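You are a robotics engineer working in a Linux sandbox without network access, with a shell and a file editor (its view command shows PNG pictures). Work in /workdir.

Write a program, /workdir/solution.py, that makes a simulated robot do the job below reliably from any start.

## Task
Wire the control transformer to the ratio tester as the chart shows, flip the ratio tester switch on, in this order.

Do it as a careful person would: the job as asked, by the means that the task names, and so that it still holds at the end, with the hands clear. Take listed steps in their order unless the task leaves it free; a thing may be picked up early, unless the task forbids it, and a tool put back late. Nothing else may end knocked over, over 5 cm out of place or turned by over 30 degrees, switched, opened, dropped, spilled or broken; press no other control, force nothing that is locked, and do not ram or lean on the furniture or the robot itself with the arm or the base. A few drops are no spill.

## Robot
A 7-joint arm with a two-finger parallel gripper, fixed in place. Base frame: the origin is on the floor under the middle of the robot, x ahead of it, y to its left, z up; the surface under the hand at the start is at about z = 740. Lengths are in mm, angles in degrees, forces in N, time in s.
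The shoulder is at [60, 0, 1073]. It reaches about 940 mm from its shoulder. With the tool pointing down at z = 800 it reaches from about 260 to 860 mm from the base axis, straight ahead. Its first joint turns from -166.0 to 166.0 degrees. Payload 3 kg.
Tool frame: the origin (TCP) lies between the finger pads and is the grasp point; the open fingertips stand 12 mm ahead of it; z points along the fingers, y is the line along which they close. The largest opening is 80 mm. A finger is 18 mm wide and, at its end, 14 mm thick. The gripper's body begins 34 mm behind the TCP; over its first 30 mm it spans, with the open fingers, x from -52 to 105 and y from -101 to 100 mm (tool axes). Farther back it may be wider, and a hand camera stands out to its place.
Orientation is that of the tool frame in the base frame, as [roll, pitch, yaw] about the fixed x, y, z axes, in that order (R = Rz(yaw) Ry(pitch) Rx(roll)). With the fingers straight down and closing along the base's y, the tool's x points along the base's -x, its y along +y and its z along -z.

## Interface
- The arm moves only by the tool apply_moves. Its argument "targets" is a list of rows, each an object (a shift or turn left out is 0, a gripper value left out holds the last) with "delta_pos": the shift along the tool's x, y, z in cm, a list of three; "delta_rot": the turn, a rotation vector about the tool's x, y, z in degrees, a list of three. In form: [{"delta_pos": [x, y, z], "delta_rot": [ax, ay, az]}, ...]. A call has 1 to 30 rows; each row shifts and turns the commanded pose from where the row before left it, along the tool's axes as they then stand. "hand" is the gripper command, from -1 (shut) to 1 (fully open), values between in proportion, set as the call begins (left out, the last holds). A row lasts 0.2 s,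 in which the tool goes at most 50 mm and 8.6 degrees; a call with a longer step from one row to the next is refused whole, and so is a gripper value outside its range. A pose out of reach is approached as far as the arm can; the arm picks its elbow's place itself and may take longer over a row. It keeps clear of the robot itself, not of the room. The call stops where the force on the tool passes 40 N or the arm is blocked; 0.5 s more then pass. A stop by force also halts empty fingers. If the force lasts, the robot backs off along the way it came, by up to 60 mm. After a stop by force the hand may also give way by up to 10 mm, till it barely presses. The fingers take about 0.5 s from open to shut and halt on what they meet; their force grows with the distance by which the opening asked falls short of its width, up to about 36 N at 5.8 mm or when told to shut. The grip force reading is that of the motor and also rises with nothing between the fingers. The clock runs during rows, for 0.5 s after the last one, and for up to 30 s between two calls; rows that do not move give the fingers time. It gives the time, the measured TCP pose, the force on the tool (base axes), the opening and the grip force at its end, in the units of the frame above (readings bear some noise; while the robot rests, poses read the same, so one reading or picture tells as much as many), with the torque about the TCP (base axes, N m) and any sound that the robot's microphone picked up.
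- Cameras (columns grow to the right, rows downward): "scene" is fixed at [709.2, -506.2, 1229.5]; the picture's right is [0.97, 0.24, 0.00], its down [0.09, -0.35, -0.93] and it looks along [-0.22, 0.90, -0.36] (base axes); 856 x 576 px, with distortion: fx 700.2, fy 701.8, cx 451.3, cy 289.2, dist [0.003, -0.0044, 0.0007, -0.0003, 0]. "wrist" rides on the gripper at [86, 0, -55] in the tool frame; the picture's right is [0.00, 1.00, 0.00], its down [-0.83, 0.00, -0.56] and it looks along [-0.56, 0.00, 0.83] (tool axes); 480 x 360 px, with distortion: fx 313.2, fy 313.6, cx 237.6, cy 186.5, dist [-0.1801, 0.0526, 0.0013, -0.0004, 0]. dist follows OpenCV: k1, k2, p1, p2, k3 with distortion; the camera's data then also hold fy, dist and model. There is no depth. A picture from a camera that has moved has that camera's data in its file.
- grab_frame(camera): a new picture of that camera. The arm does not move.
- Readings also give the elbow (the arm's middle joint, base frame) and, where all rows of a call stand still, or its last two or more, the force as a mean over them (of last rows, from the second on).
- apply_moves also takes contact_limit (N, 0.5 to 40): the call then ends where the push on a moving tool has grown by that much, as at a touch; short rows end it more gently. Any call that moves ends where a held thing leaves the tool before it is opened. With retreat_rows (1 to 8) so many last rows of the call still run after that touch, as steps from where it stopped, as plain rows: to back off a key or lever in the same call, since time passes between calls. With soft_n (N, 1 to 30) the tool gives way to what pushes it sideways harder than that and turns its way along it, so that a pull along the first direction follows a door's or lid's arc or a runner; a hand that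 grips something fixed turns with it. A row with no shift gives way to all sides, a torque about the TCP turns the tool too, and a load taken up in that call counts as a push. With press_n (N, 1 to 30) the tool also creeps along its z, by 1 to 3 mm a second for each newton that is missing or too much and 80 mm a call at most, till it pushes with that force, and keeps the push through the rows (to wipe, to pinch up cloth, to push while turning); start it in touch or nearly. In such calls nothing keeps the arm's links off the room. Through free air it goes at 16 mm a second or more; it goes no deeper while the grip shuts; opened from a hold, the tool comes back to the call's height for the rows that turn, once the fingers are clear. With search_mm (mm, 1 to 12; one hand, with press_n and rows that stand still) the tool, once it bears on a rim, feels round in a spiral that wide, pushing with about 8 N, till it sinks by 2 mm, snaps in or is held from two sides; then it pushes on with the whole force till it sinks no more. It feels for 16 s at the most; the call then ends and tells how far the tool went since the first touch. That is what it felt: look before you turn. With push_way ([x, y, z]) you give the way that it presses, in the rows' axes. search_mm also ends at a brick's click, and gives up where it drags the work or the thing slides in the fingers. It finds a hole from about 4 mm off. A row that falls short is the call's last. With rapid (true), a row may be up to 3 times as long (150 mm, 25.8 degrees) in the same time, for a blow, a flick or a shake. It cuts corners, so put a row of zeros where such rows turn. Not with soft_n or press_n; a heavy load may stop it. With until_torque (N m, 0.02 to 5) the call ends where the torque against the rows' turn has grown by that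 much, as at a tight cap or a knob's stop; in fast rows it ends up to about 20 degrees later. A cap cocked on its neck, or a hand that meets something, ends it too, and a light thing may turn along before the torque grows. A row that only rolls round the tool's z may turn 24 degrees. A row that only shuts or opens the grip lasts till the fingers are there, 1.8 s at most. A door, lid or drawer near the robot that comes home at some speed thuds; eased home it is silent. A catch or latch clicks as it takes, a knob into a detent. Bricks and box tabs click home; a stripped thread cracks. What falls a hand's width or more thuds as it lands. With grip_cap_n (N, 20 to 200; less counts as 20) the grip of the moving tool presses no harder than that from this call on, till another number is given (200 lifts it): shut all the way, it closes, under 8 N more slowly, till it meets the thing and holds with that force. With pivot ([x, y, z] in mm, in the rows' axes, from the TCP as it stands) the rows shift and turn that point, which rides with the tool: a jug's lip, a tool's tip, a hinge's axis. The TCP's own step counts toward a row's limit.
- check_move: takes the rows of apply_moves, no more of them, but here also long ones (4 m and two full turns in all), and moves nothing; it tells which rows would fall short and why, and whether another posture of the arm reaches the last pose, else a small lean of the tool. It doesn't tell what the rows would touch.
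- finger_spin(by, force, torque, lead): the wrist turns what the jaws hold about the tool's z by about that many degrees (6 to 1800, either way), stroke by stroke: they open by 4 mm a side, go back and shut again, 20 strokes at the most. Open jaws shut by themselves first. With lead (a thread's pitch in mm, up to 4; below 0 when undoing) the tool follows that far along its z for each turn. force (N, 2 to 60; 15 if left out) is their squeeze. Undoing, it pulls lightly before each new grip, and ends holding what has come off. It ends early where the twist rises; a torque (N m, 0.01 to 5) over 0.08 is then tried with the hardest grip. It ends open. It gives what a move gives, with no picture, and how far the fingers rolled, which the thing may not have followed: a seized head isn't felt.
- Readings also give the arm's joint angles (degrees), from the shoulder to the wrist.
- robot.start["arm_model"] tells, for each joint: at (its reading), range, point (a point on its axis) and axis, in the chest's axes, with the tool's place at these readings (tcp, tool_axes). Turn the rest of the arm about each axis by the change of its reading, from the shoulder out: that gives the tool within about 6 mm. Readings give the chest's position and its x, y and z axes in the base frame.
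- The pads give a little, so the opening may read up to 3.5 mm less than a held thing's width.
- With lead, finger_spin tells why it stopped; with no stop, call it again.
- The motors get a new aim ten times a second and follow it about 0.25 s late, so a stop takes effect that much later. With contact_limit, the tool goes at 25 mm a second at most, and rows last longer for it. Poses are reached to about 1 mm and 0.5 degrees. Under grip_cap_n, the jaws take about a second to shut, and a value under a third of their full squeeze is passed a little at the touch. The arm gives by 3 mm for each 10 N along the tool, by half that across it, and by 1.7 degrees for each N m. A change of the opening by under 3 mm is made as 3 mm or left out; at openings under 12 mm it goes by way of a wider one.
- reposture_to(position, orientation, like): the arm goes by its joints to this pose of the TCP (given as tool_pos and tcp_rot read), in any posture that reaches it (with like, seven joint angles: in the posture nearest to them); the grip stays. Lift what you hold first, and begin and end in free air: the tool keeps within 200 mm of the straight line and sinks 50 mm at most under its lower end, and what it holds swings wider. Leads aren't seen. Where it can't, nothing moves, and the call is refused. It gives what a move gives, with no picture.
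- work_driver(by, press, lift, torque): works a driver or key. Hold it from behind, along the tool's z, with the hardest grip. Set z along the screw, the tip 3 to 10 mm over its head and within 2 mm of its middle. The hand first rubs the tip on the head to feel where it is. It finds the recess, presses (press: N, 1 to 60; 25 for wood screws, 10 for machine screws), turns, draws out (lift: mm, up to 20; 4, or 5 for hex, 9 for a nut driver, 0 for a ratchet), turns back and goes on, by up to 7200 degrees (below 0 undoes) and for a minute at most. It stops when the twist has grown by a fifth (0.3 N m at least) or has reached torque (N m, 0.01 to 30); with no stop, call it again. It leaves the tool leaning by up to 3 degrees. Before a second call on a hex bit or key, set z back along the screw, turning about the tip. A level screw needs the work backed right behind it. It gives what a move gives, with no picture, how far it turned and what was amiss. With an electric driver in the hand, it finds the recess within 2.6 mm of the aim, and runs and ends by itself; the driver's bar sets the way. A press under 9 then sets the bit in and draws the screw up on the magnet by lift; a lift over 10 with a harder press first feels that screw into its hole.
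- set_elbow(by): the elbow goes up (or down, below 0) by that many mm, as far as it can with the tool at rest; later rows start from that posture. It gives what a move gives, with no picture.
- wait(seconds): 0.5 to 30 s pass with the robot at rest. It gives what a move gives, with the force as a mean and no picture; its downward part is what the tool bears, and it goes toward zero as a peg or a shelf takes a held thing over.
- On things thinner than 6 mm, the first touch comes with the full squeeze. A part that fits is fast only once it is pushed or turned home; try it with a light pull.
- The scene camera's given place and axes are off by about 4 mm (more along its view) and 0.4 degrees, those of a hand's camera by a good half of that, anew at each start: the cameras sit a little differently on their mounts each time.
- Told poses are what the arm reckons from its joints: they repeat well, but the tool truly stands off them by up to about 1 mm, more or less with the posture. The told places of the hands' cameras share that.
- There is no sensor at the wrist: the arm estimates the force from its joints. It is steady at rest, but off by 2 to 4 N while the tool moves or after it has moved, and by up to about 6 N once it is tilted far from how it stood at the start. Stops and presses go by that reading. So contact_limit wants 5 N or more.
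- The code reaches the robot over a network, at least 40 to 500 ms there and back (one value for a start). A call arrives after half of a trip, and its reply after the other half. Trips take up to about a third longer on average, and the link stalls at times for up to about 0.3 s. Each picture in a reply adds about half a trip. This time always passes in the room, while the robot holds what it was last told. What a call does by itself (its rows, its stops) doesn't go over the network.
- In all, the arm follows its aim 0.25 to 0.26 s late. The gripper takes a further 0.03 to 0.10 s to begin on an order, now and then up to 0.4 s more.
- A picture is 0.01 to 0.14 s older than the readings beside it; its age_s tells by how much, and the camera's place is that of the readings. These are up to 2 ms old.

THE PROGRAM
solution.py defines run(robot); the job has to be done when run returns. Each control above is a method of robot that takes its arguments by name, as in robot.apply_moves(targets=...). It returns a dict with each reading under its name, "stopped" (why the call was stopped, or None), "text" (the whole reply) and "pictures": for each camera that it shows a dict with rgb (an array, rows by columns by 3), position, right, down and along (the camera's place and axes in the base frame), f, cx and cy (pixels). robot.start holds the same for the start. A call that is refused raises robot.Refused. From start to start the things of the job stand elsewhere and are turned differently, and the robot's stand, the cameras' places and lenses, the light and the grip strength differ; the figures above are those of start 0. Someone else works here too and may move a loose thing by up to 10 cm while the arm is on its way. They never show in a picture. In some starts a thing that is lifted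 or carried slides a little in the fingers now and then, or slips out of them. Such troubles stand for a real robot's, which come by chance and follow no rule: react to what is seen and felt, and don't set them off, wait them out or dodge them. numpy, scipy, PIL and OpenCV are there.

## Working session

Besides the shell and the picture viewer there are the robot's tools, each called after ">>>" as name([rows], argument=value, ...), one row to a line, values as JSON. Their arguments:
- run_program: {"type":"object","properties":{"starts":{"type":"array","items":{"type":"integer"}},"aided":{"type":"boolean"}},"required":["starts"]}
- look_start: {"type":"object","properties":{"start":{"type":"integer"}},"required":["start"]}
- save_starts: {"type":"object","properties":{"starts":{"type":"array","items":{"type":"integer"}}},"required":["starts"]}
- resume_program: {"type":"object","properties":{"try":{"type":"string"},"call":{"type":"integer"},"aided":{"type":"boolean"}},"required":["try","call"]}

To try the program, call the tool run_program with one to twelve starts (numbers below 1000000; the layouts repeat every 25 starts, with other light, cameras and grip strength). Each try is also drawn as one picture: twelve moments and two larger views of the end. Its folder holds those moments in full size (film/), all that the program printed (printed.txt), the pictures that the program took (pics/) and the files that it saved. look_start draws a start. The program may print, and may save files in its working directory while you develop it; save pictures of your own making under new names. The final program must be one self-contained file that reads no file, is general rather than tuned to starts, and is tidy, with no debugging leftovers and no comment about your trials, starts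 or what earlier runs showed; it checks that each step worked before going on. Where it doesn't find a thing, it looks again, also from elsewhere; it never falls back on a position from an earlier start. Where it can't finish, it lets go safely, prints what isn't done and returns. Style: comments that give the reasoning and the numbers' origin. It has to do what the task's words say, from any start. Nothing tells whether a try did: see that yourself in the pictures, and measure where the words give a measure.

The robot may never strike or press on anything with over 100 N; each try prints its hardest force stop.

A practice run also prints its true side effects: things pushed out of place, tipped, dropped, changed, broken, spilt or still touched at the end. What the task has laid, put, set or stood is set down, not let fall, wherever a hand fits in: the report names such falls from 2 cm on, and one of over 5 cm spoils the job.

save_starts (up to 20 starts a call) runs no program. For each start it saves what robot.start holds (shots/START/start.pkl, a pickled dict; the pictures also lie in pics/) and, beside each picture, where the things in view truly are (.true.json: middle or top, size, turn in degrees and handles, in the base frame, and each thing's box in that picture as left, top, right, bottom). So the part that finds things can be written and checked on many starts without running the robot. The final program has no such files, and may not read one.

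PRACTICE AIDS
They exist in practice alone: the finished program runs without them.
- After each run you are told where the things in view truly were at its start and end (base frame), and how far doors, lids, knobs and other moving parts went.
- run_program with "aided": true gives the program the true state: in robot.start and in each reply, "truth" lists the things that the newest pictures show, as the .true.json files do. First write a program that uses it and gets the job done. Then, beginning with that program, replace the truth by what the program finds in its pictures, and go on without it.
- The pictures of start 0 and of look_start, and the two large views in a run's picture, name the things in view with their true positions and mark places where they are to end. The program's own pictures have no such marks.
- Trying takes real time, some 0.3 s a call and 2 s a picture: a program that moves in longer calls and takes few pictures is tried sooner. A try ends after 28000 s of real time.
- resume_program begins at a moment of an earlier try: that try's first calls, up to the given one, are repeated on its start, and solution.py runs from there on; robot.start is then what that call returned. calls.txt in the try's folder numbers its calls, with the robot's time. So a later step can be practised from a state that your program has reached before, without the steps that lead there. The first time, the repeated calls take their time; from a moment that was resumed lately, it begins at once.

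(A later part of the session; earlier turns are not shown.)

```bash
cd /workdir && sed -n 1,420p src/e_job.py
```

```text
# ---------------------------------------------------------------------------------------------------
# The job
# ---------------------------------------------------------------------------------------------------

# A plug is held with the fingers leaning 25 degrees towards its pin and the TCP 7 mm behind its middle.
# The hand's body then stays 7 mm off the panel with the plug home, and the camera looks down on the pin.
GRIP_TILT = 25.0
GRIP_BACK = 7.0
GRIP_UP = 9.4               # TCP above the plug's axis: the leaning fingertips then clear the bench by 1 mm
USUAL_HOLD = np.array([GRIP_BACK, 0, -GRIP_UP]) @ Pose(None, 0, GRIP_TILT).axes     # plug's middle in tool axes
CLEAR_Z = TABLE + 150.0     # TCP height at which fingers and held plug pass over core and switch
SNAG = 14.0                 # a pull that means a caught cable; the force reading wanders by up to 6 N
ROLLS = sorted(range(-45, 46, 5), key=abs)

Held = namedtuple("Held", "colour middle")      # a plug in the fingers: its middle in tool axes


class Job:
    def __init__(self, robot):
        self.arm, self.bench = Arm(robot), Bench()
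        self.tester = self.transformer = None
        self.last_seen = {}         # colour -> where to look first for its loose plug
        self.held = None
        self.failed_grips = []      # so that a second attempt goes another way
        self.landings = []          # likewise: where the plug in work has been moved to so far
        self.setbacks = dict.fromkeys(CHART, 0)

    @property
    def instruments(self):
        return self.tester, self.transformer

    @property
    def front(self):
        """The middle of the place before the panels where the connected cables come to lie."""
        return sum(instrument.point(-120, 0, 0) for instrument in self.instruments) / 2

    def ends(self, colour):
        return list(zip(self.instruments, CHART[colour]))

    def missing(self):
        """The plugs that are not home yet, as (colour, socket)."""
        return [(colour, socket) for colour in CHART for instrument, socket in self.ends(colour)
                if instrument is None or socket not in instrument.plugged]

    def anchor(self, colour):
        """Where the cable leaves this lead's inserted plug, or None while both ends are loose."""
        return next((instrument.point(-40, instrument.sockets[socket], SOCKET_Z)
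                     for instrument, socket in self.ends(colour) if socket in instrument.plugged), None)

    def clearance(self, pose, opening=28):
        """Distance of the hand, and of a plug that it holds, from the instruments."""
        points = pose.at + hand_points(opening) @ pose.axes.T
        if self.held:
            points = np.vstack([points, pose.at + pose.axes @ self.held.middle + PLUG_TIP * way(pose.heading)])
        return min(instrument.distance(points) for instrument in self.instruments)

    # ----- finding the instruments -----

    def calibrate(self):
        if self.arm.opening < 78:
            self.arm.grip(80)
        for _ in range(3):
            error = mount_error(self.arm.picture())
            if np.linalg.norm(error) < 15:      # five times the usual error
                self.arm.mount_error += error
                return

    def face(self, instrument):
        """Fixes an instrument's pose from in front of it, by its outline and then by its free sockets."""
        self.arm.travel(Pose(instrument.point(-55, 0, TABLE + 230), instrument.heading + 180, 0), opening=80)
        view = self.arm.picture()
        for search in (False, True):
            pose, score = (search_instrument(view, instrument.model, self.arm.shoulder) if search
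                           else fit_instrument(view, instrument.model, instrument.pose))
            if score > 0.35 and self.adopt(view, instrument, pose):
                return True
        return False

    @staticmethod
    def adopt(view, instrument, pose):
        """Takes over a pose from the outline if the free sockets are seen where it puts them."""
        trial = Instrument(instrument.model, pose)
        free = [socket for socket in trial.sockets if socket not in instrument.plugged]
        found = {socket: find_socket(view, trial, socket) for socket in free}
        seen = [(trial.sockets[socket], trial.local(one[0])) for socket, one in found.items() if one and one[1] > 0.3]
        if len(seen) < len(free) - 1:
            return False
        if len(seen) > 2 and np.ptp([l for l, _ in seen]) > 100:
            ls, points = map(np.array, zip(*seen))
            slope, offset = np.polyfit(ls, points[:, 0], 1)
            pose = [*trial.point(offset, np.median(points[:, 1] - ls), 0)[:2], pose[2] - np.degrees(slope)]
        instrument.pose = np.array(pose)
        return True

    def find(self, instrument, around):
        """Sweeps the bench about a bearing till the instrument is found and confirmed from its front."""
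        for reach, skew in itertools.product((330, 450), (0, 30, -30, 60, -60, 90, -90)):
            if abs(around + skew) > 130:
                continue
            at = at_height(self.arm.shoulder + reach * way(around + skew), TABLE + 370)
            self.arm.travel(Pose(at, around + skew + 180, 0), opening=80)
            pose, score = search_instrument(self.arm.picture(), instrument.model, self.arm.shoulder)
            if score > 0.25 and apart(pose, self.arm.shoulder) < 950:
                instrument.pose = pose
                if self.face(instrument):
                    return
        raise Trouble(f"the {instrument.name} was not found")

    def find_instruments(self):
        tester, transformer = Instrument(TESTER, (0, 0, 0)), Instrument(TRANSFORMER, (0, 0, 0))
        # Work stands ahead of the robot or towards where the hand starts; half-way covers both.
        self.find(transformer, 20 + self.arm.bearing(self.arm.pose.at) / 4)
        self.find(tester, self.arm.bearing(transformer.pose) + 15)
        self.tester, self.transformer = tester, transformer

    def refind_transformer(self):
        """The transformer stands loose, so it may have been pushed or moved."""
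        if not self.face(self.transformer):
            self.find(self.transformer, self.arm.bearing(self.transformer.pose))

    # ----- finding plugs -----

    def look(self, point, z=CLEAR_Z, heading=None):
        """Enters a picture from straight above a point (or as near as the arm gets) in the bench plan."""
        self.arm.unwind()
        bearing = self.arm.bearing(point)
        headings = ([] if heading is None else [heading]) + [bearing - 5]
        for nearer, heading in itertools.product(range(0, 400, 40), headings):
            pose = Pose(at_height(point, z) - 45 * way(heading) - nearer * way(bearing), heading, 30)
            if self.clearance(pose) > 15 and self.arm.reaches(pose):
                break
        else:
            return
        self.arm.travel(pose, opening=80)
        if self.bench.update(self.arm.picture(), *self.instruments) > 400:      # 30 mm of the panel's top
            self.refind_transformer()

    def survey_places(self):
        """Places to look down on: beside and before the instruments first, then farther out."""
        right = self.tester.local(self.transformer.point(0, -95, 0))[1]
        near = [(-60, 270), (-110, 0), (-110, right + 95), (-60, right - 170)]
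        far = [(-190, 250), (-190, right - 150), (100, 330), (100, right - 220), (60, -120),
               (-60, 480), (-60, right - 380)]
        return [[self.tester.point(f, l, 0) for f, l in places] for places in (near, far)]

    def survey(self):
        """Renews the plan beside and before the instruments, as a lead that is moved drags others along."""
        places = self.survey_places()[0]
        if apart(places[-1], self.arm.pose.at) < apart(places[0], self.arm.pose.at):
            places.reverse()
        for point in places:
            self.look(point, TABLE + 290)

    def look_for(self, colour):
        """The loose plugs of a lead. Faint ones count only when no clear one is seen anywhere."""
        near, far = self.survey_places()
        hint = self.last_seen.get(colour)
        if hint is not None:
            near, far = [hint] + sorted(near, key=lambda p: apart(p, hint)), sorted(far, key=lambda p: apart(p, hint))
        for point in near + far:
            if self.bench.plugs(colour):
                break
            self.look(point, TABLE + 290)
        return self.bench.plugs(colour) or self.bench.plugs(colour, Bench.FAINT)

    # ----- taking a plug -----

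    def is_usable(self, pose, margin, opening=28):
        return (not any(apart(pose.at, other.at) < 8 and abs(wrap(pose.heading - other.heading)) < 20
                        for other in self.failed_grips)
                and not self.bench.meets_plug(pose, opening)
                and self.clearance(pose, opening) > margin and self.arm.reaches(pose))

    def grip_pose(self, plug, margin=6.0):
        """The pose that takes a lying plug ready for its socket, or None. Shutting jaws square up a plug
        that lies a little askew, which helps by walls and at the last joint's stop."""
        for skew in (0, -8, 8, -16, 16, -22, 22):
            pose = Pose(at_height(plug, PLUG_Z + GRIP_UP) - GRIP_BACK * way(plug[2]), plug[2] + skew, GRIP_TILT)
            # Wound the long way round, the wrist would twist the lead by a whole turn.
            if self.arm.unwound(pose) > self.arm.bearing(plug) - 200 and self.is_usable(pose, margin):
                return pose
        return None

    def is_tangled(self, colour, plug):
        """Whether another cable lies where the fingers come down, or under or over the plug.

        If two moves have not freed it, the fingertips may rest on a cable as long as none is between them.
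        """
        reach = 27 if len(self.landings) < 2 else 15
        beside = self.bench.clutter(colour, plug, np.arange(-17, 2, 2), np.arange(-reach, reach + 1, 2))
        along = self.bench.clutter(colour, plug, np.arange(-22, 23, 2), np.arange(-6, 7, 2))
        return beside > 0.015 or along > 0.02

    def is_before_socket(self, plug):
        return any(instrument.overhangs(plug, instrument.sockets) for instrument in self.instruments)

    def effort(self, colour, plug):
        """How much work a plug is to take: 0 as it lies, 1 after moving it, 2 after pulling its cable."""
        if self.grip_pose(plug) and not self.is_tangled(colour, plug):
            return 0
        return 1 if self.plug_pinch(plug) else 2

    def is_urgent(self, colour, plug):
        """Hanging cables would cover a plug before a socket, or the way by which one has to be pulled out."""
        return self.is_before_socket(plug) or self.effort(colour, plug) == 2

    def first_plug(self, colour, plugs):
        """Of a lead's loose plugs the easier one, unless the other is urgent and has not resisted yet."""
        def rank(plug):
            urgent = self.is_urgent(colour, plug) and len(self.landings) < 3 and not self.setbacks[colour]
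            effort = self.effort(colour, plug)
            return not urgent, -effort if urgent else effort, apart(plug, self.tester.pose)

        return min(plugs, key=rank) if len(plugs) > 1 else plugs[0]

    def look_closely(self, colour, plug):
        """The plug's pose from a close look at it, or None if it isn't there."""
        grip = self.grip_pose(plug)
        least = Bench.CLEAR if self.bench.plugs(colour) else Bench.FAINT
        self.last_seen[colour] = plug
        # Gloss, shade or an inserted plug may hide it from one side.
        for heading in (grip and grip.heading, self.arm.bearing(plug) - 70):
            self.look(plug, heading=heading)
            plugs = sorted(self.bench.plugs(colour, least), key=lambda one: apart(one, plug))
            if plugs and apart(plugs[0], plug) < 25:
                self.last_seen[colour] = plugs[-1]
                return plugs[0]
        return None

    def fetch(self, colour):
        """Takes a loose plug of the lead, after moving it to a better place if need be."""
        unconfirmed = []
        for _ in range(8):
            try:
                plugs = self.look_for(colour)
                if not plugs:
                    self.pull_out(colour, self.lost_end(colour))
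                    continue
                self.arm.unwind()
                guess = self.first_plug(colour, plugs)
                plug = self.look_closely(colour, guess)
                self.arm.unwind()
                if plug is None:        # someone has moved it; or, if seen there once more, it lies half hidden
                    note("unconfirmed", colour, guess)
                    if any(apart(guess, other) < 15 for other in unconfirmed):
                        self.pull_out(colour, guess)
                    unconfirmed.append(guess)
                    continue
                effort = self.effort(colour, plug)
                note("fetch", colour, plug, float(self.bench.plug_score(colour, plug[None])[0]), effort)
                if effort == 0:
                    return self.take(colour, plug)
                (self.shift_plug if effort == 1 else self.pull_out)(colour, plug)
            finally:
                self.bench.forget(colour)
        raise Trouble(f"the {colour} plug could not be taken")

    def lost_end(self, colour):
        anchor = self.anchor(colour)
        end = self.bench.lost_end(colour, self.tester.pose if anchor is None else anchor)
        if end is None:
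            raise Trouble(f"no loose {colour} plug was found")
        return end

    def grasp(self, colour, pose, opening, widths):
        """Comes down on a lead, the last 14 mm by feel, and shuts the fingers to one of the widths expected."""
        self.failed_grips.append(pose)
        self.arm.travel(pose.raised(CLEAR_Z), opening)
        self.arm.move(pose.moved(14 * UP))
        self.arm.try_move(pose, step=4, contact_limit=8)
        note("down", self.arm.tool[0] - pose.at, self.arm.reading["ft_force"])
        if not self.arm.is_at(pose, 4) or not widths[0] < self.arm.grip(0) < widths[1]:
            raise Trouble(f"the fingers did not get hold of the {colour} lead ({self.arm.opening})")
        self.failed_grips.pop()

    def take(self, colour, plug):
        grip = self.grip_pose(plug)
        # The pads give a little on the 13 mm body.
        self.grasp(colour, grip, 28 + 0.2 * abs(wrap(grip.heading - plug[2])), (11, 13.4))
        at, axes = self.arm.tool
        self.held = Held(colour, (at_height(at + GRIP_BACK * way(grip.heading), PLUG_Z) - at) @ axes)
        self.arm.move(grip.moved(35 * UP))          # out of the hand's own shadow
        self.check_held(self.arm.picture(), 5)

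    def check_held(self, view, within):
        """Corrects the held plug's place from a picture, unless it has slid too far to be trusted."""
        colour, middle = self.held
        axes = view.tool_axes @ Pose(None, 0, GRIP_TILT).axes.T
        shift, score = find_nose(view, colour, view.tool_at + view.tool_axes @ middle, axes)
        note("nose", shift, score, self.arm.opening)
        if score < 0.45 or abs(shift[0]) > within:
            raise Trouble(f"the {colour} plug has slid in the fingers")
        self.held = Held(colour, middle + axes[:, :2] @ shift @ view.tool_axes)

    def let_go(self):
        """Opens the fingers and rises by feel, making sure that no cable comes along."""
        self.held = None
        touched = self.arm.pose.at[2] < CLEAR_Z - 5 or self.arm.reading["stopped"]
        self.arm.grip(min(max(self.arm.opening + 10, 24), 80))
        for swing in (0, 40, -40):
            if swing or touched and any(instrument.plugged for instrument in self.instruments):
                self.shed(swing)
            if not self.arm.try_move(self.arm.pose.raised(CLEAR_Z), contact_limit=SNAG):
                return
            note("caught on rising", self.arm.reading["ft_force"])
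        raise Trouble("a cable hangs on the fingers")

    def shed(self, swing):
        """A cable that hangs from a socket may come to rest on a pad's shoulder. It slides off when the
        open hand, just above the inserted plugs, goes 60 mm towards that finger's side."""
        start = self.arm.pose
        middle = start._replace(at=at_height(start.at, SOCKET_Z + 40))
        if self.clearance(middle, 80) < 8:
            return
        self.arm.try_move(middle, contact_limit=10)
        self.arm.grip(80)
        for side in (-1, 1):
            ends = [self.arm.pose._replace(at=at_height(start.at, self.arm.pose.at[2]) + side * length
                                           * way(start.heading + 90), heading=start.heading + swing)
                    for length in (70, 45, 20)]
            ends = [end for end in ends if self.clearance(end, 80) > 8]
            if ends:
                self.arm.try_move(ends[0], contact_limit=10)

    def put_away(self):
        """Empties the hand: a plug that is still held is laid on the bench."""
        if self.held and self.arm.holding:
            pose = self.arm.pose
            plug = np.array([*(pose.at + GRIP_BACK * way(pose.heading))[:2], pose.heading])
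            self.lay_down(self.held.colour, Pose(at_height(pose.at, PLUG_Z + GRIP_UP), pose.heading, GRIP_TILT), plug)
        else:
            self.let_go()

    # ----- moving a lead to where its plug can be taken -----

    def pinch_pose(self, spot, heading, above, opening):
        """A pose with the fingertips `above` the bench at a spot, shutting across a heading, or None."""
        # With the camera towards the robot the last joint is mid-range and can turn the lead either way.
        turns = (180, 0) if abs(wrap(heading - self.arm.bearing(spot))) < 100 else (0, 180)
        for tilt, half_turn in itertools.product((0, 15, -15, 28, -25), turns):
            tips = 12 * np.cos(np.radians(tilt)) + 9 * abs(np.sin(np.radians(tilt)))
            pose = Pose(at_height(spot, TABLE + above + tips), heading + half_turn, tilt)
            if self.is_usable(pose, 7, opening):
                return pose
        return None

    def plug_pinch(self, plug):
        """A pose and an opening that lift a plug by the top of its body, over any cables; or None.

        Up to 60 degrees askew, the jaws either turn the plug square or hold it by two corners.
        """
        for skew in (0, 15, -15, 30, -30, 45, -45, 60, -60):
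            opening = int(24 + 0.4 * abs(skew))
            pose = self.pinch_pose(plug, plug[2] + skew, 5, opening)
            if pose:
                return pose, opening
        return None

    def place_cost(self, colour, plug):
        """How poor a place is for a plug that is to be taken from there, in mm of detour."""
        return (1500 * self.bench.clutter(colour, plug, np.arange(-35, 36, 4), np.arange(-38, 39, 4))
                + 200 * (self.bench.clutter(colour, plug, np.arange(-22, 23, 3), np.arange(-30, 31, 3)) > 0.005)
                + 200 * (self.anchor(colour) is None and self.is_before_socket(plug))
                + 5 * max(0, 400 - apart(plug, self.arm.shoulder))      # closer in, the elbow folds to its stop
                + sum(4 * max(0, 110 - apart(plug, earlier)) for earlier in self.landings))

    def free_places(self, colour, near, crossings):
        """Poses to lay a plug down at, the best first: close by, bare, and facing away from the robot.

        Where its cable is hooked in another, that would draw it back from any place beyond the slack.
        """
        anchor, places = self.anchor(colour), []
        for f, l in grid(np.arange(-250, 61, 20), np.arange(-690, 451, 20)):
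            point = self.tester.point(f, l, 0)
            if (apart(point, near) < 330 and apart(point, self.arm.shoulder) < 760 and self.bench.on_bench(point)[0]
                    and (anchor is None or apart(point, anchor) < LEAD_LENGTH - 110)):
                bearing = self.arm.bearing(point)
                plug = np.array([*point[:2], bearing + np.clip(wrap(near[2] - bearing), -45, 10)])
                tail = point - 20 * way(plug[2])
                drag = max([0] + [apart(tail, spot) - length for spot, length in crossings])
                places.append((self.place_cost(colour, plug) + apart(point, near) + 2 * drag, plug))
        for _, plug in sorted(places, key=lambda entry: entry[0]):
            # The room to spare lets the cable's spring turn the plug after it is let go.
            if self.is_usable(Pose(at_height(plug, PLUG_Z + GRIP_UP), plug[2], GRIP_TILT), 30):
                yield plug

    def lay_down(self, colour, grip, plug, crossings=()):
        """Lays a held plug down in a free place; `grip` is the pose that held it while it lay at `plug`."""
        for target in itertools.islice(self.free_places(colour, plug, crossings), 12):
            change = target[2] - plug[2]
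            down = grip._replace(at=at_height(target, 0) + turn(UP, change) @ (grip.at - at_height(plug, 0))
                                 + 0.7 * UP, heading=grip.heading + change)
            if self.clearance(down) > 7 and self.arm.reaches(down):
                note("lay down", target)
                return self.deposit(colour, down.moved(30 * UP), down, target)
        raise Trouble(f"there is no free place for the {colour} plug")

    def deposit(self, colour, over, down, landing):
        """Takes a lead by way of one pose down to another, by feel, and lets go; a snagged one is put back."""
        start = self.arm.pose
        self.last_seen[colour] = landing
        self.landings.append(landing)
        try:
            self.carry([over], over.at[2])
        except Trouble:
            self.arm.try_move(start.raised(self.arm.pose.at[2]), start.moved(2 * UP), contact_limit=SNAG)
            raise
        if not self.arm.try_move(down.moved(8 * UP), contact_limit=SNAG):
            self.arm.try_move(down, step=3, contact_limit=6)
        self.let_go()

    def is_among_cables(self, pose):
        """Whether the fingertips are below the sockets' height where connected cables hang."""
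        return pose.at[2] < SOCKET_Z + 25 and any(
            apart(pose.at, instrument.point(-90, 0, 0)) < 150 for instrument in self.instruments if instrument.plugged)

    def carry(self, poses, lowest):
        """Goes over the poses as low as instruments and cables allow, so that a slip does no harm; ends at a snag."""
```

```bash
cd /workdir && sed -n 420,770p src/e_job.py; cat src/z_debug.py
```

```text
        """Goes over the poses as low as instruments and cables allow, so that a slip does no harm; ends at a snag."""
        start = self.arm.pose
        for z in np.arange(lowest, max(lowest, CLEAR_Z) + 15, 15):
            ends = [pose.raised(z) for pose in (start, *poses)]
            path = (self.arm.between(*leg, share) for leg in zip(ends, ends[1:]) for share in np.linspace(0, 1, 12))
            room = min(12, self.clearance(ends[0]) - 1, self.clearance(poses[-1]) - 1)
            if all(self.clearance(pose) > room and not self.is_among_cables(pose) for pose in path):
                break
        self.arm.move(*ends, contact_limit=SNAG)

    def shift_plug(self, colour, plug):
        grip, opening = self.plug_pinch(plug)
        crossings = self.bench.crossings(colour, self.bench.cable_of(colour, plug))
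        self.grasp(colour, grip, opening, (10, 35))
        if self.arm.opening < 19:       # turned square to the jaws
            plug = plug + [0, 0, wrap(2 * (grip.heading - plug[2])) / 2]
        note("pinched", grip, self.arm.opening)
        self.lay_down(colour, grip._replace(at=self.arm.pose.at), plug, crossings)

    def pull_out(self, colour, plug):
        """Pinches the cable where the hand has room and draws the plug out into the open."""
        cable = self.bench.cable_of(colour, plug)
        plans = []
        for index in range(3, min(len(cable), 42), 3):      # up to 250 mm from the plug
            spot = cable[index]
            if len(plans) > 80:
                break
            if not self.bench.on_bench(spot)[0]:
                continue
            grips = (self.pinch_pose(spot, spot[2] + skew, 0.3, 18) for skew in (0, 25, -25))
            grip = next((grip for grip in grips if grip), None)
            if grip:
                crowded = 3000 * self.bench.clutter(colour, spot, np.arange(-11, 12, 2), np.arange(-23, 24, 2))
                crossings = self.bench.crossings(colour, cable[index + 1:])
                plans += [(cost + crowded, grip, end, landing) for cost, end, landing
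                          in self.pulls(colour, grip, np.vstack([cable[index::-1], plug]), crossings)]
        for _, grip, end, landing in sorted(plans, key=lambda plan: plan[0])[:20]:
            if not self.bench.meets_plug(end, 18) and self.arm.reaches(grip, end):
                break
        else:
            raise Trouble(f"the {colour} lead can't be reached")
        note("pull", grip, end, landing)
        self.grasp(colour, grip, 18, (0.8, 9))      # the 4 mm cable, perhaps with a neighbour
        note("pinched cable", self.arm.opening)
        # Coming down aslant lays the cable out straight behind the fingers.
        self.deposit(colour, self.arm.between(grip, end, 0.6).moved(12 * UP), end.moved(2 * UP), landing)

    def pulls(self, colour, grip, chain, crossings):
        """Straight pulls on a chain of places from the fingers to the plug: (cost, end, plug's landing)."""
        anchor, plans = self.anchor(colour), []
        links = np.linalg.norm(np.diff(chain[:, :2], axis=0), axis=1)
        for skew in range(-100, 101, 20):
            pull = way(chain[0, 2] + 180 + skew)
            points = chain[:, :2].copy()
            for length in range(10, 221, 10):
                points[0] += 10 * pull[:2]
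                for index, link in enumerate(links):        # each place trails after the one before it
                    span = points[index + 1] - points[index]
                    points[index + 1] = points[index] + span * min(1, link / max(np.linalg.norm(span), 1e-6))
                end = grip._replace(at=grip.at + length * pull, heading=grip.heading + 0.6 * skew)
                if (not self.bench.on_bench(at_height(end.at, 0))[0]
                        or anchor is not None and apart(end.at, anchor) > LEAD_LENGTH - 70 - links.sum()):
                    break
                if length % 30 or apart(points[-1], chain[-1]) < 40:
                    continue
                plug = np.array([*points[-1], heading_of(points[-1] - points[-2])])
                hold = Pose(at_height(plug, PLUG_Z + GRIP_UP), plug[2], GRIP_TILT)
                drag = max([0] + [apart(end.at, spot) - slack for spot, slack in crossings])
                # The fingers come down on the last 40% of the way, where they could catch another cable.
                crossed = self.bench.clutter(colour, [*end.at[:2], heading_of(pull)],
                                             np.arange(-0.4 * length, 12, 3), np.arange(-18, 19, 3))
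                cost = (self.place_cost(colour, plug) + 0.5 * (length + links.sum()) + 0.3 * abs(skew)
                        + drag + crossed * (6000 if self.is_among_cables(end) else 1000)
                        + 12 * max(0, 35 - self.clearance(hold)) + 4 * max(0, apart(plug, self.arm.shoulder) - 740)
                        + 2 * max(0, wrap(plug[2] - self.arm.bearing(plug)) - 20))
                if abs(self.arm.swing(grip, end)) < 120 and self.clearance(end) > 7:
                    plans.append((cost, end, plug))
        return plans

    # ----- plugging in -----

    @staticmethod
    def socket_pose(socket_at, heading, roll, middle, gap):
        """The pose that holds a plug on a socket's axis with its body `gap` mm short of home."""
        pose = Pose(None, heading, GRIP_TILT, roll)
        return pose._replace(at=socket_at - (PLUG_NOSE + gap) * way(heading) - pose.axes @ middle)

    def socket_room(self, instrument, socket):
        """For each roll, the hand's room while plugging in: to the instruments, and to each other plug."""
        at = instrument.point(0, instrument.sockets[socket], SOCKET_Z)
        room = []
        for roll in ROLLS:
            poses = [self.socket_pose(at, instrument.heading, roll, USUAL_HOLD, gap) for gap in (0, 11, 22)]
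            points = np.vstack([pose.at + hand_points(19) @ pose.axes.T for pose in poses])
            plugs = {name: other.distance(points, [other.plug_box(name)]) + 2      # a plug's place is exact
                     for colour in CHART for other, name in self.ends(colour) if name != socket}
            room.append((min(points[:, 2].min() - TABLE, *[one.distance(points, one.model["boxes"])
                                                           for one in self.instruments]), plugs))
        return room

    @staticmethod
    def best_roll(room, plugged):
        """The smallest roll that leaves 5 mm of room, else the roomiest; and that room.

        The hand is 200 mm wide, so at a socket next to the other instrument its end has to be lifted over that.
        """
        left = [min(5.0, fixed, *[plugs[name] for name in plugged]) for fixed, plugs in room]
        return ROLLS[int(np.argmax(left))], max(left)

    def next_lead(self):
        """The lead of the next plug, by these rules in their order.

        One that has resisted three times waits. None may take the room that another needs. One that lies
        under another loose lead waits for that, unless they are interwoven. One that is begun is finished.
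        Else it is the one nearest to the panels, which would soon be covered; but the outermost sockets'
        cables would hang over the way by which the other leads come, so those count as farther.
        """
        colours = list(dict.fromkeys(colour for colour, _ in self.missing()))
        self.survey()
        self.arm.unwind()
        rooms = {socket: self.socket_room(instrument, socket)
                 for colour in colours for instrument, socket in self.ends(colour)}

        def lacking_room(order):
            plugged, lacking = self.tester.plugged | self.transformer.plugged, 0.0
            for colour in order:
                for socket in set(CHART[colour]) - plugged:
                    lacking += 5 - self.best_roll(rooms[socket], plugged)[1]
                plugged = plugged | set(CHART[colour])
            return round(lacking)

        def rank(colour):
            others = [other for other in colours if other != colour]
            far = min([apart(plug, self.front) + 150 * self.is_tangled(colour, plug)
                       - 300 * self.is_urgent(colour, plug) for plug in self.bench.plugs(colour)], default=1000)
            covered = any(self.bench.lies_under(colour, other) and not self.bench.lies_under(other, colour)
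                          for other in others)
            return (self.setbacks[colour] // 3,
                    min(lacking_room((colour, *rest)) for rest in itertools.permutations(others)),
                    covered, self.anchor(colour) is None, far + 150 * bool({"H1", "24 V"} & set(CHART[colour])))

        ranks = {colour: rank(colour) for colour in colours}
        note("ranks", {c: tuple(int(v) for v in r) for c, r in ranks.items()})
        return min(ranks, key=ranks.get)

    def route(self, target):
        """Poses on the way to a target that lead round the panels' front, so the cable trails on the bench."""
        start = self.arm.pose
        (f0, l0, _), (f1, l1, z) = self.tester.local(start.at), self.tester.local(target.at)
        corners = [self.tester.local(one.point(0, l, 0)) for one in self.instruments for l in (-95, 95)]
        lane = min([f1] + [f - 70 for f, l, _ in corners if min(l0, l1) - 40 < l < max(l0, l1) + 40])
        if f0 < lane + 20 and f1 < lane + 20:
            return [target]
        first = start._replace(at=self.tester.point(min(f0, lane), l0, z))
        first = first._replace(heading=min(self.arm.unwound(start), self.arm.bearing(first.at) + 15))
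        return [first, target._replace(at=self.tester.point(lane, l1, z)), target]

    def aim(self, instrument, socket):
        """Looks at the socket and the held plug together from above; gives the socket's place."""
        # The camera rides 48 mm ahead of the TCP and 90 mm above it. It is to see the panel 22 degrees off
        # its face; any flatter, the panel's gloss hides the sockets.
        for z in np.arange(SOCKET_Z + 55, CLEAR_Z + 1, 15):
            pose = Pose(instrument.point(-48 - 0.4 * (z + 90 - SOCKET_Z), instrument.sockets[socket], z),
                        instrument.heading, 30)
            if self.clearance(pose) > 12:
                break
        self.carry(self.route(pose), z)
        self.arm.move(pose)
        view = self.arm.picture()
        self.check_held(view, 2.5)
        seen = {name: find_socket(view, instrument, name) for name in instrument.sockets.keys() - instrument.plugged}
        note("sockets", socket, z, {k: (instrument.local(v[0])[:2] - [0, instrument.sockets[k]], round(v[1], 2)) for k, v in seen.items() if v})
        # All free sockets in view must be in their places, or the one aimed at might be a neighbour.
        if not seen[socket] or any(found[1] < (0.3 if name == socket else 0.15) for name, found in seen.items() if found):
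            raise Trouble(f"socket {socket} is not where it was")
        return seen[socket][0]

    def roll_for(self, instrument, socket):
        others = (self.tester.plugged | self.transformer.plugged) - {socket}
        roll, room = self.best_roll(self.socket_room(instrument, socket), others)
        note("roll", roll, room)
        return roll

    def plug_in(self, instrument, socket):
        at, roll = self.aim(instrument, socket), self.roll_for(instrument, socket)
        home = self.socket_pose(at, instrument.heading, roll, self.held.middle, 0)
        pin = PLUG_TIP - PLUG_NOSE
        before = home.backed(pin + 8)
        self.carry([before], self.arm.pose.at[2])
        self.arm.move(before.moved(15 * UP), step=30)
        self.arm.move(before, step=8)
        # A socket takes a pin from 1.7 mm off. Height is the least certain, so the touches go up and down first.
        for left, up in ((0, 0), (0, 2.2), (0, -2.2), (2.2, 1), (-2.2, -1), (-2.2, 1), (2.2, -1), (0, 4.4), (0, -4.4)):
            guess = home.moved(home.frame @ [0, left, up])
            self.arm.move(guess.backed(pin + 3), step=8)
            stopped = self.arm.try_move(guess.backed(pin - 6), step=1.5, contact_limit=12)
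            note("probe", left, up, self.gap(guess), self.arm.reading["ft_force"], stopped)
            if self.gap(guess) < pin - 2:
                break
        else:
            self.arm.move(before, step=8)
            raise Trouble(f"the pin did not find socket {socket}")
        self.push_home(guess)
        instrument.plugged.add(socket)
        self.landings, self.failed_grips = [], []
        self.leave_plug()

    def gap(self, home):
        return (home.at - self.arm.tool[0]) @ way(home.heading)

    def push_home(self, home):
        """Pushes a started plug till it is heard to snap in; in steps, so as not to shove the transformer."""
        self.arm.sounds = ""
        for _ in range(3):
            for gap in (1, -2, -4, -6, -8, -10):        # the arm gives by about 3 mm for each 10 N
                stopped = self.arm.try_move(home.backed(gap), step=2)
                push = -np.array(self.arm.reading["ft_force"]) @ way(home.heading)
                note("push", gap, self.gap(home), self.arm.reading["ft_force"] @ home.frame, stopped, self.arm.sounds, self.arm.opening)
                if "snap" in self.arm.sounds or stopped or push > 30 or self.gap(home) < -3:
                    break
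            self.arm.try_move(self.arm.pose)        # ease off, or the opened hand would spring forward
            if "snap" in self.arm.sounds or self.gap(home) < 1:
                return
            self.arm.grip(19)       # it binds: a fresh grip lets it lie straight in the socket
            self.arm.move(home.backed(self.gap(home)))
            self.arm.grip(0)

    def leave_plug(self):
        """Opens just enough to pass the neighbouring plugs, and lifts off along the fingers' faces."""
        self.held = None
        self.arm.grip(19)
        pose = self.arm.pose
        off = pose.moved(pose.frame @ [-3, 0, 24])
        self.arm.move(off, off.raised(CLEAR_Z), step=24)

    def connect(self, colour):
        """Plugs in a loose end of a lead: into the nearer instrument, unless its other plug lies before that socket."""
        try:
            self.fetch(colour)
            self.plug_in(*min([end for end in self.ends(colour) if end[1] not in end[0].plugged], key=lambda end: (
                end[0].overhangs(self.last_seen[colour], [end[1]]), apart(end[0].pose, self.arm.pose.at))))
        except Trouble:
            self.setbacks[colour] += 1
            raise

    # ----- checking the wiring -----

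    def inspect(self, instrument):
        """Looks down on an instrument's plugs. One that is gone counts as missing again, and one that stands
        out of the row (the catch holds the last 3.5 mm) is pushed home."""
        self.arm.travel(Pose(instrument.point(-47 - PLUG_BODY, 0, CLEAR_Z), instrument.heading, 30), opening=80)
        view = self.arm.picture()
        tails = {socket: find_tail(view, colour, instrument, socket)
                 for colour in CHART for socket in CHART[colour] if socket in instrument.plugged}
        note("tails", {k: (round(g, 1), round(c, 2)) for k, (g, c) in tails.items()})
        gaps = {socket: gap for socket, (gap, score) in tails.items() if score > 0.4}
        instrument.plugged = set(gaps)
        if len(gaps) < len(tails):
            raise Trouble(f"a plug has come out of the {instrument.name}")
        row = min(np.median(list(gaps.values())), 3.0)      # takes out the camera's error, which is under 3 mm
        for socket, gap in gaps.items():
            if gap - row > 2.5:
                self.reseat(instrument, socket, gap - row)

    def reseat(self, instrument, socket, gap):
        home = self.socket_pose(instrument.point(0, instrument.sockets[socket], SOCKET_Z), instrument.heading,
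                                self.roll_for(instrument, socket), USUAL_HOLD, 0)
        grip = home.backed(gap)
        above = grip.moved(24 * grip.frame[:, 2])
        self.arm.travel(above.raised(CLEAR_Z), opening=20)
        self.arm.move(above, step=24)
        self.arm.move(grip, step=5)
        if 11 < self.arm.grip(0) < 14:
            self.push_home(home)
        self.leave_plug()

    # ----- the switch -----

    def lever_lean(self):
        """How far the lever's red knob is seen ahead of its pivot: about -10 mm for off and 10 mm for on."""
        f, l, z = LEVER
        self.arm.travel(Pose(self.tester.point(f - 47, l, TABLE + 190), self.tester.heading, 30), opening=80)
        spots = grid(np.arange(-25, 26), np.arange(-15, 16), [0])
        red = paint(self.arm.picture().colours(place(spots + [f, l, z + 22], self.tester.pose[None])[0]), "red")
        if red.sum() < 30:      # the knob covers about 130 square mm
            raise Trouble("the switch is not in sight")
        note("lever", red @ spots / red.sum(), red.sum())
        return red @ spots[:, 0] / red.sum()

    def switch_on(self):
        """Pushes the lever over with the shut fingers' edge, 16 mm above its pivot."""
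        f, l, z = LEVER
        # The fingers meet the lever with the TCP 27 mm short of the pivot, it clicks over at 14 mm and
        # comes to its stop at 7 mm.
        for short in (9, 6, 3):
            if self.lever_lean() > 4:
                break
            end = Pose(self.tester.point(f - short, l, z + 28), self.tester.heading, 0)
            start = end.backed(38 - short)
            self.arm.travel(start.raised(CLEAR_Z + 10), opening=0)
            self.arm.move(start, step=15)
            self.arm.try_move(end, step=2)
            self.arm.move(end.backed(12), end.backed(12).raised(CLEAR_Z + 30), step=20)
        else:
            raise Trouble("the switch did not go over")

    def work(self):
        """Does the steps that are left, in their order."""
        if self.tester is None:
            self.calibrate()
            self.find_instruments()
            note("instruments", self.tester.pose, self.transformer.pose)
        else:
            self.put_away()
            self.refind_transformer()
        while self.missing():
            self.connect(self.next_lead())
        self.refind_transformer()
        for instrument in self.instruments:
            self.inspect(instrument)
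        self.switch_on()

    def give_up(self):
        """Empties the hand, takes it clear and tells what is left."""
        for step in (self.put_away, self.let_go):
            try:
                step()
                break
            except Trouble as trouble:
                print(f"While letting go, {trouble}.")
        left = [f"the {colour} lead is not in socket {socket}" for colour, socket in self.missing()]
        print("Not done: " + "; ".join(left + ["the tester is not switched on"]) + ".")


def run(robot):
    """Works till the job is done, or till twelve setbacks in a row have brought no further plug home."""
    job = Job(robot)
    fewest, setbacks = len(job.missing()), 0
    while setbacks < 12:
        try:
            job.work()
            print("Done: all four leads are connected and the tester is switched on.")
            return
        except Trouble as trouble:
            print(f"Trying again: {trouble}.")
        setbacks = 1 if len(job.missing()) < fewest else setbacks + 1
        fewest = min(fewest, len(job.missing()))
    job.give_up()


import pickle, traceback
np.set_printoptions(precision=1, suppress=True, linewidth=200)
_LOG, _R = [], {}
def note(*a):
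    def f(x):
        if isinstance(x, float): return f"{x:.2f}"
        if isinstance(x, Pose): return f"P({x.at} h{x.heading:.0f} t{x.tilt:.0f} r{x.roll:.0f})"
        return str(x)
    line = " ".join([f"[{_R['n']}|{_R['t']:.0f}s]", *map(f, a)])
    open("notes.txt", "a").write(line + "\n")
    if a[0] in ("end",): print(line[:170])
class _Spy:
    def __init__(s, r): s._r, s.start, s.Refused = r, r.start, r.Refused
    def __getattr__(s, name):
        def call(**kw):
            if _R['t'] > 1700: raise SystemError('time cap')
            try: out = getattr(s._r, name)(**kw)
            except s.Refused as x:
                _R['n'] += 1; _LOG.append((name, kw, {'refused': str(x)})); note("REFUSED", name, x); raise
            _R['n'] += 1; _R['t'] = out.get('time', _R['t'])
            _LOG.append((name, kw, {**out, 'pictures': out['pictures'] if name == 'grab_frame' else None})); return out
        return call
_run = run
_init = Job.__init__
def _init2(self, robot): _init(self, robot); _R['job'] = self
Job.__init__ = _init2
_tinit = Trouble.__init__
def _tinit2(self, *a):
    _tinit(self, *a); r = _R['job'].arm.reading
    note("TROUBLE", *a, '<'.join(f.name for f in traceback.extract_stack()[-2:-6:-1]), np.int32(r['tool_pos']), np.int32(r['joint angles']), r['ft_force'])
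Trouble.__init__ = _tinit2
def run(robot):
    _R.update(n=0, t=0.0); _LOG.clear()
    try: _run(_Spy(robot))
    except Exception: print(traceback.format_exc()[-500:])
    finally:
        note("end")
        pickle.dump((robot.start, _LOG), open("log.pkl", "wb"))
```

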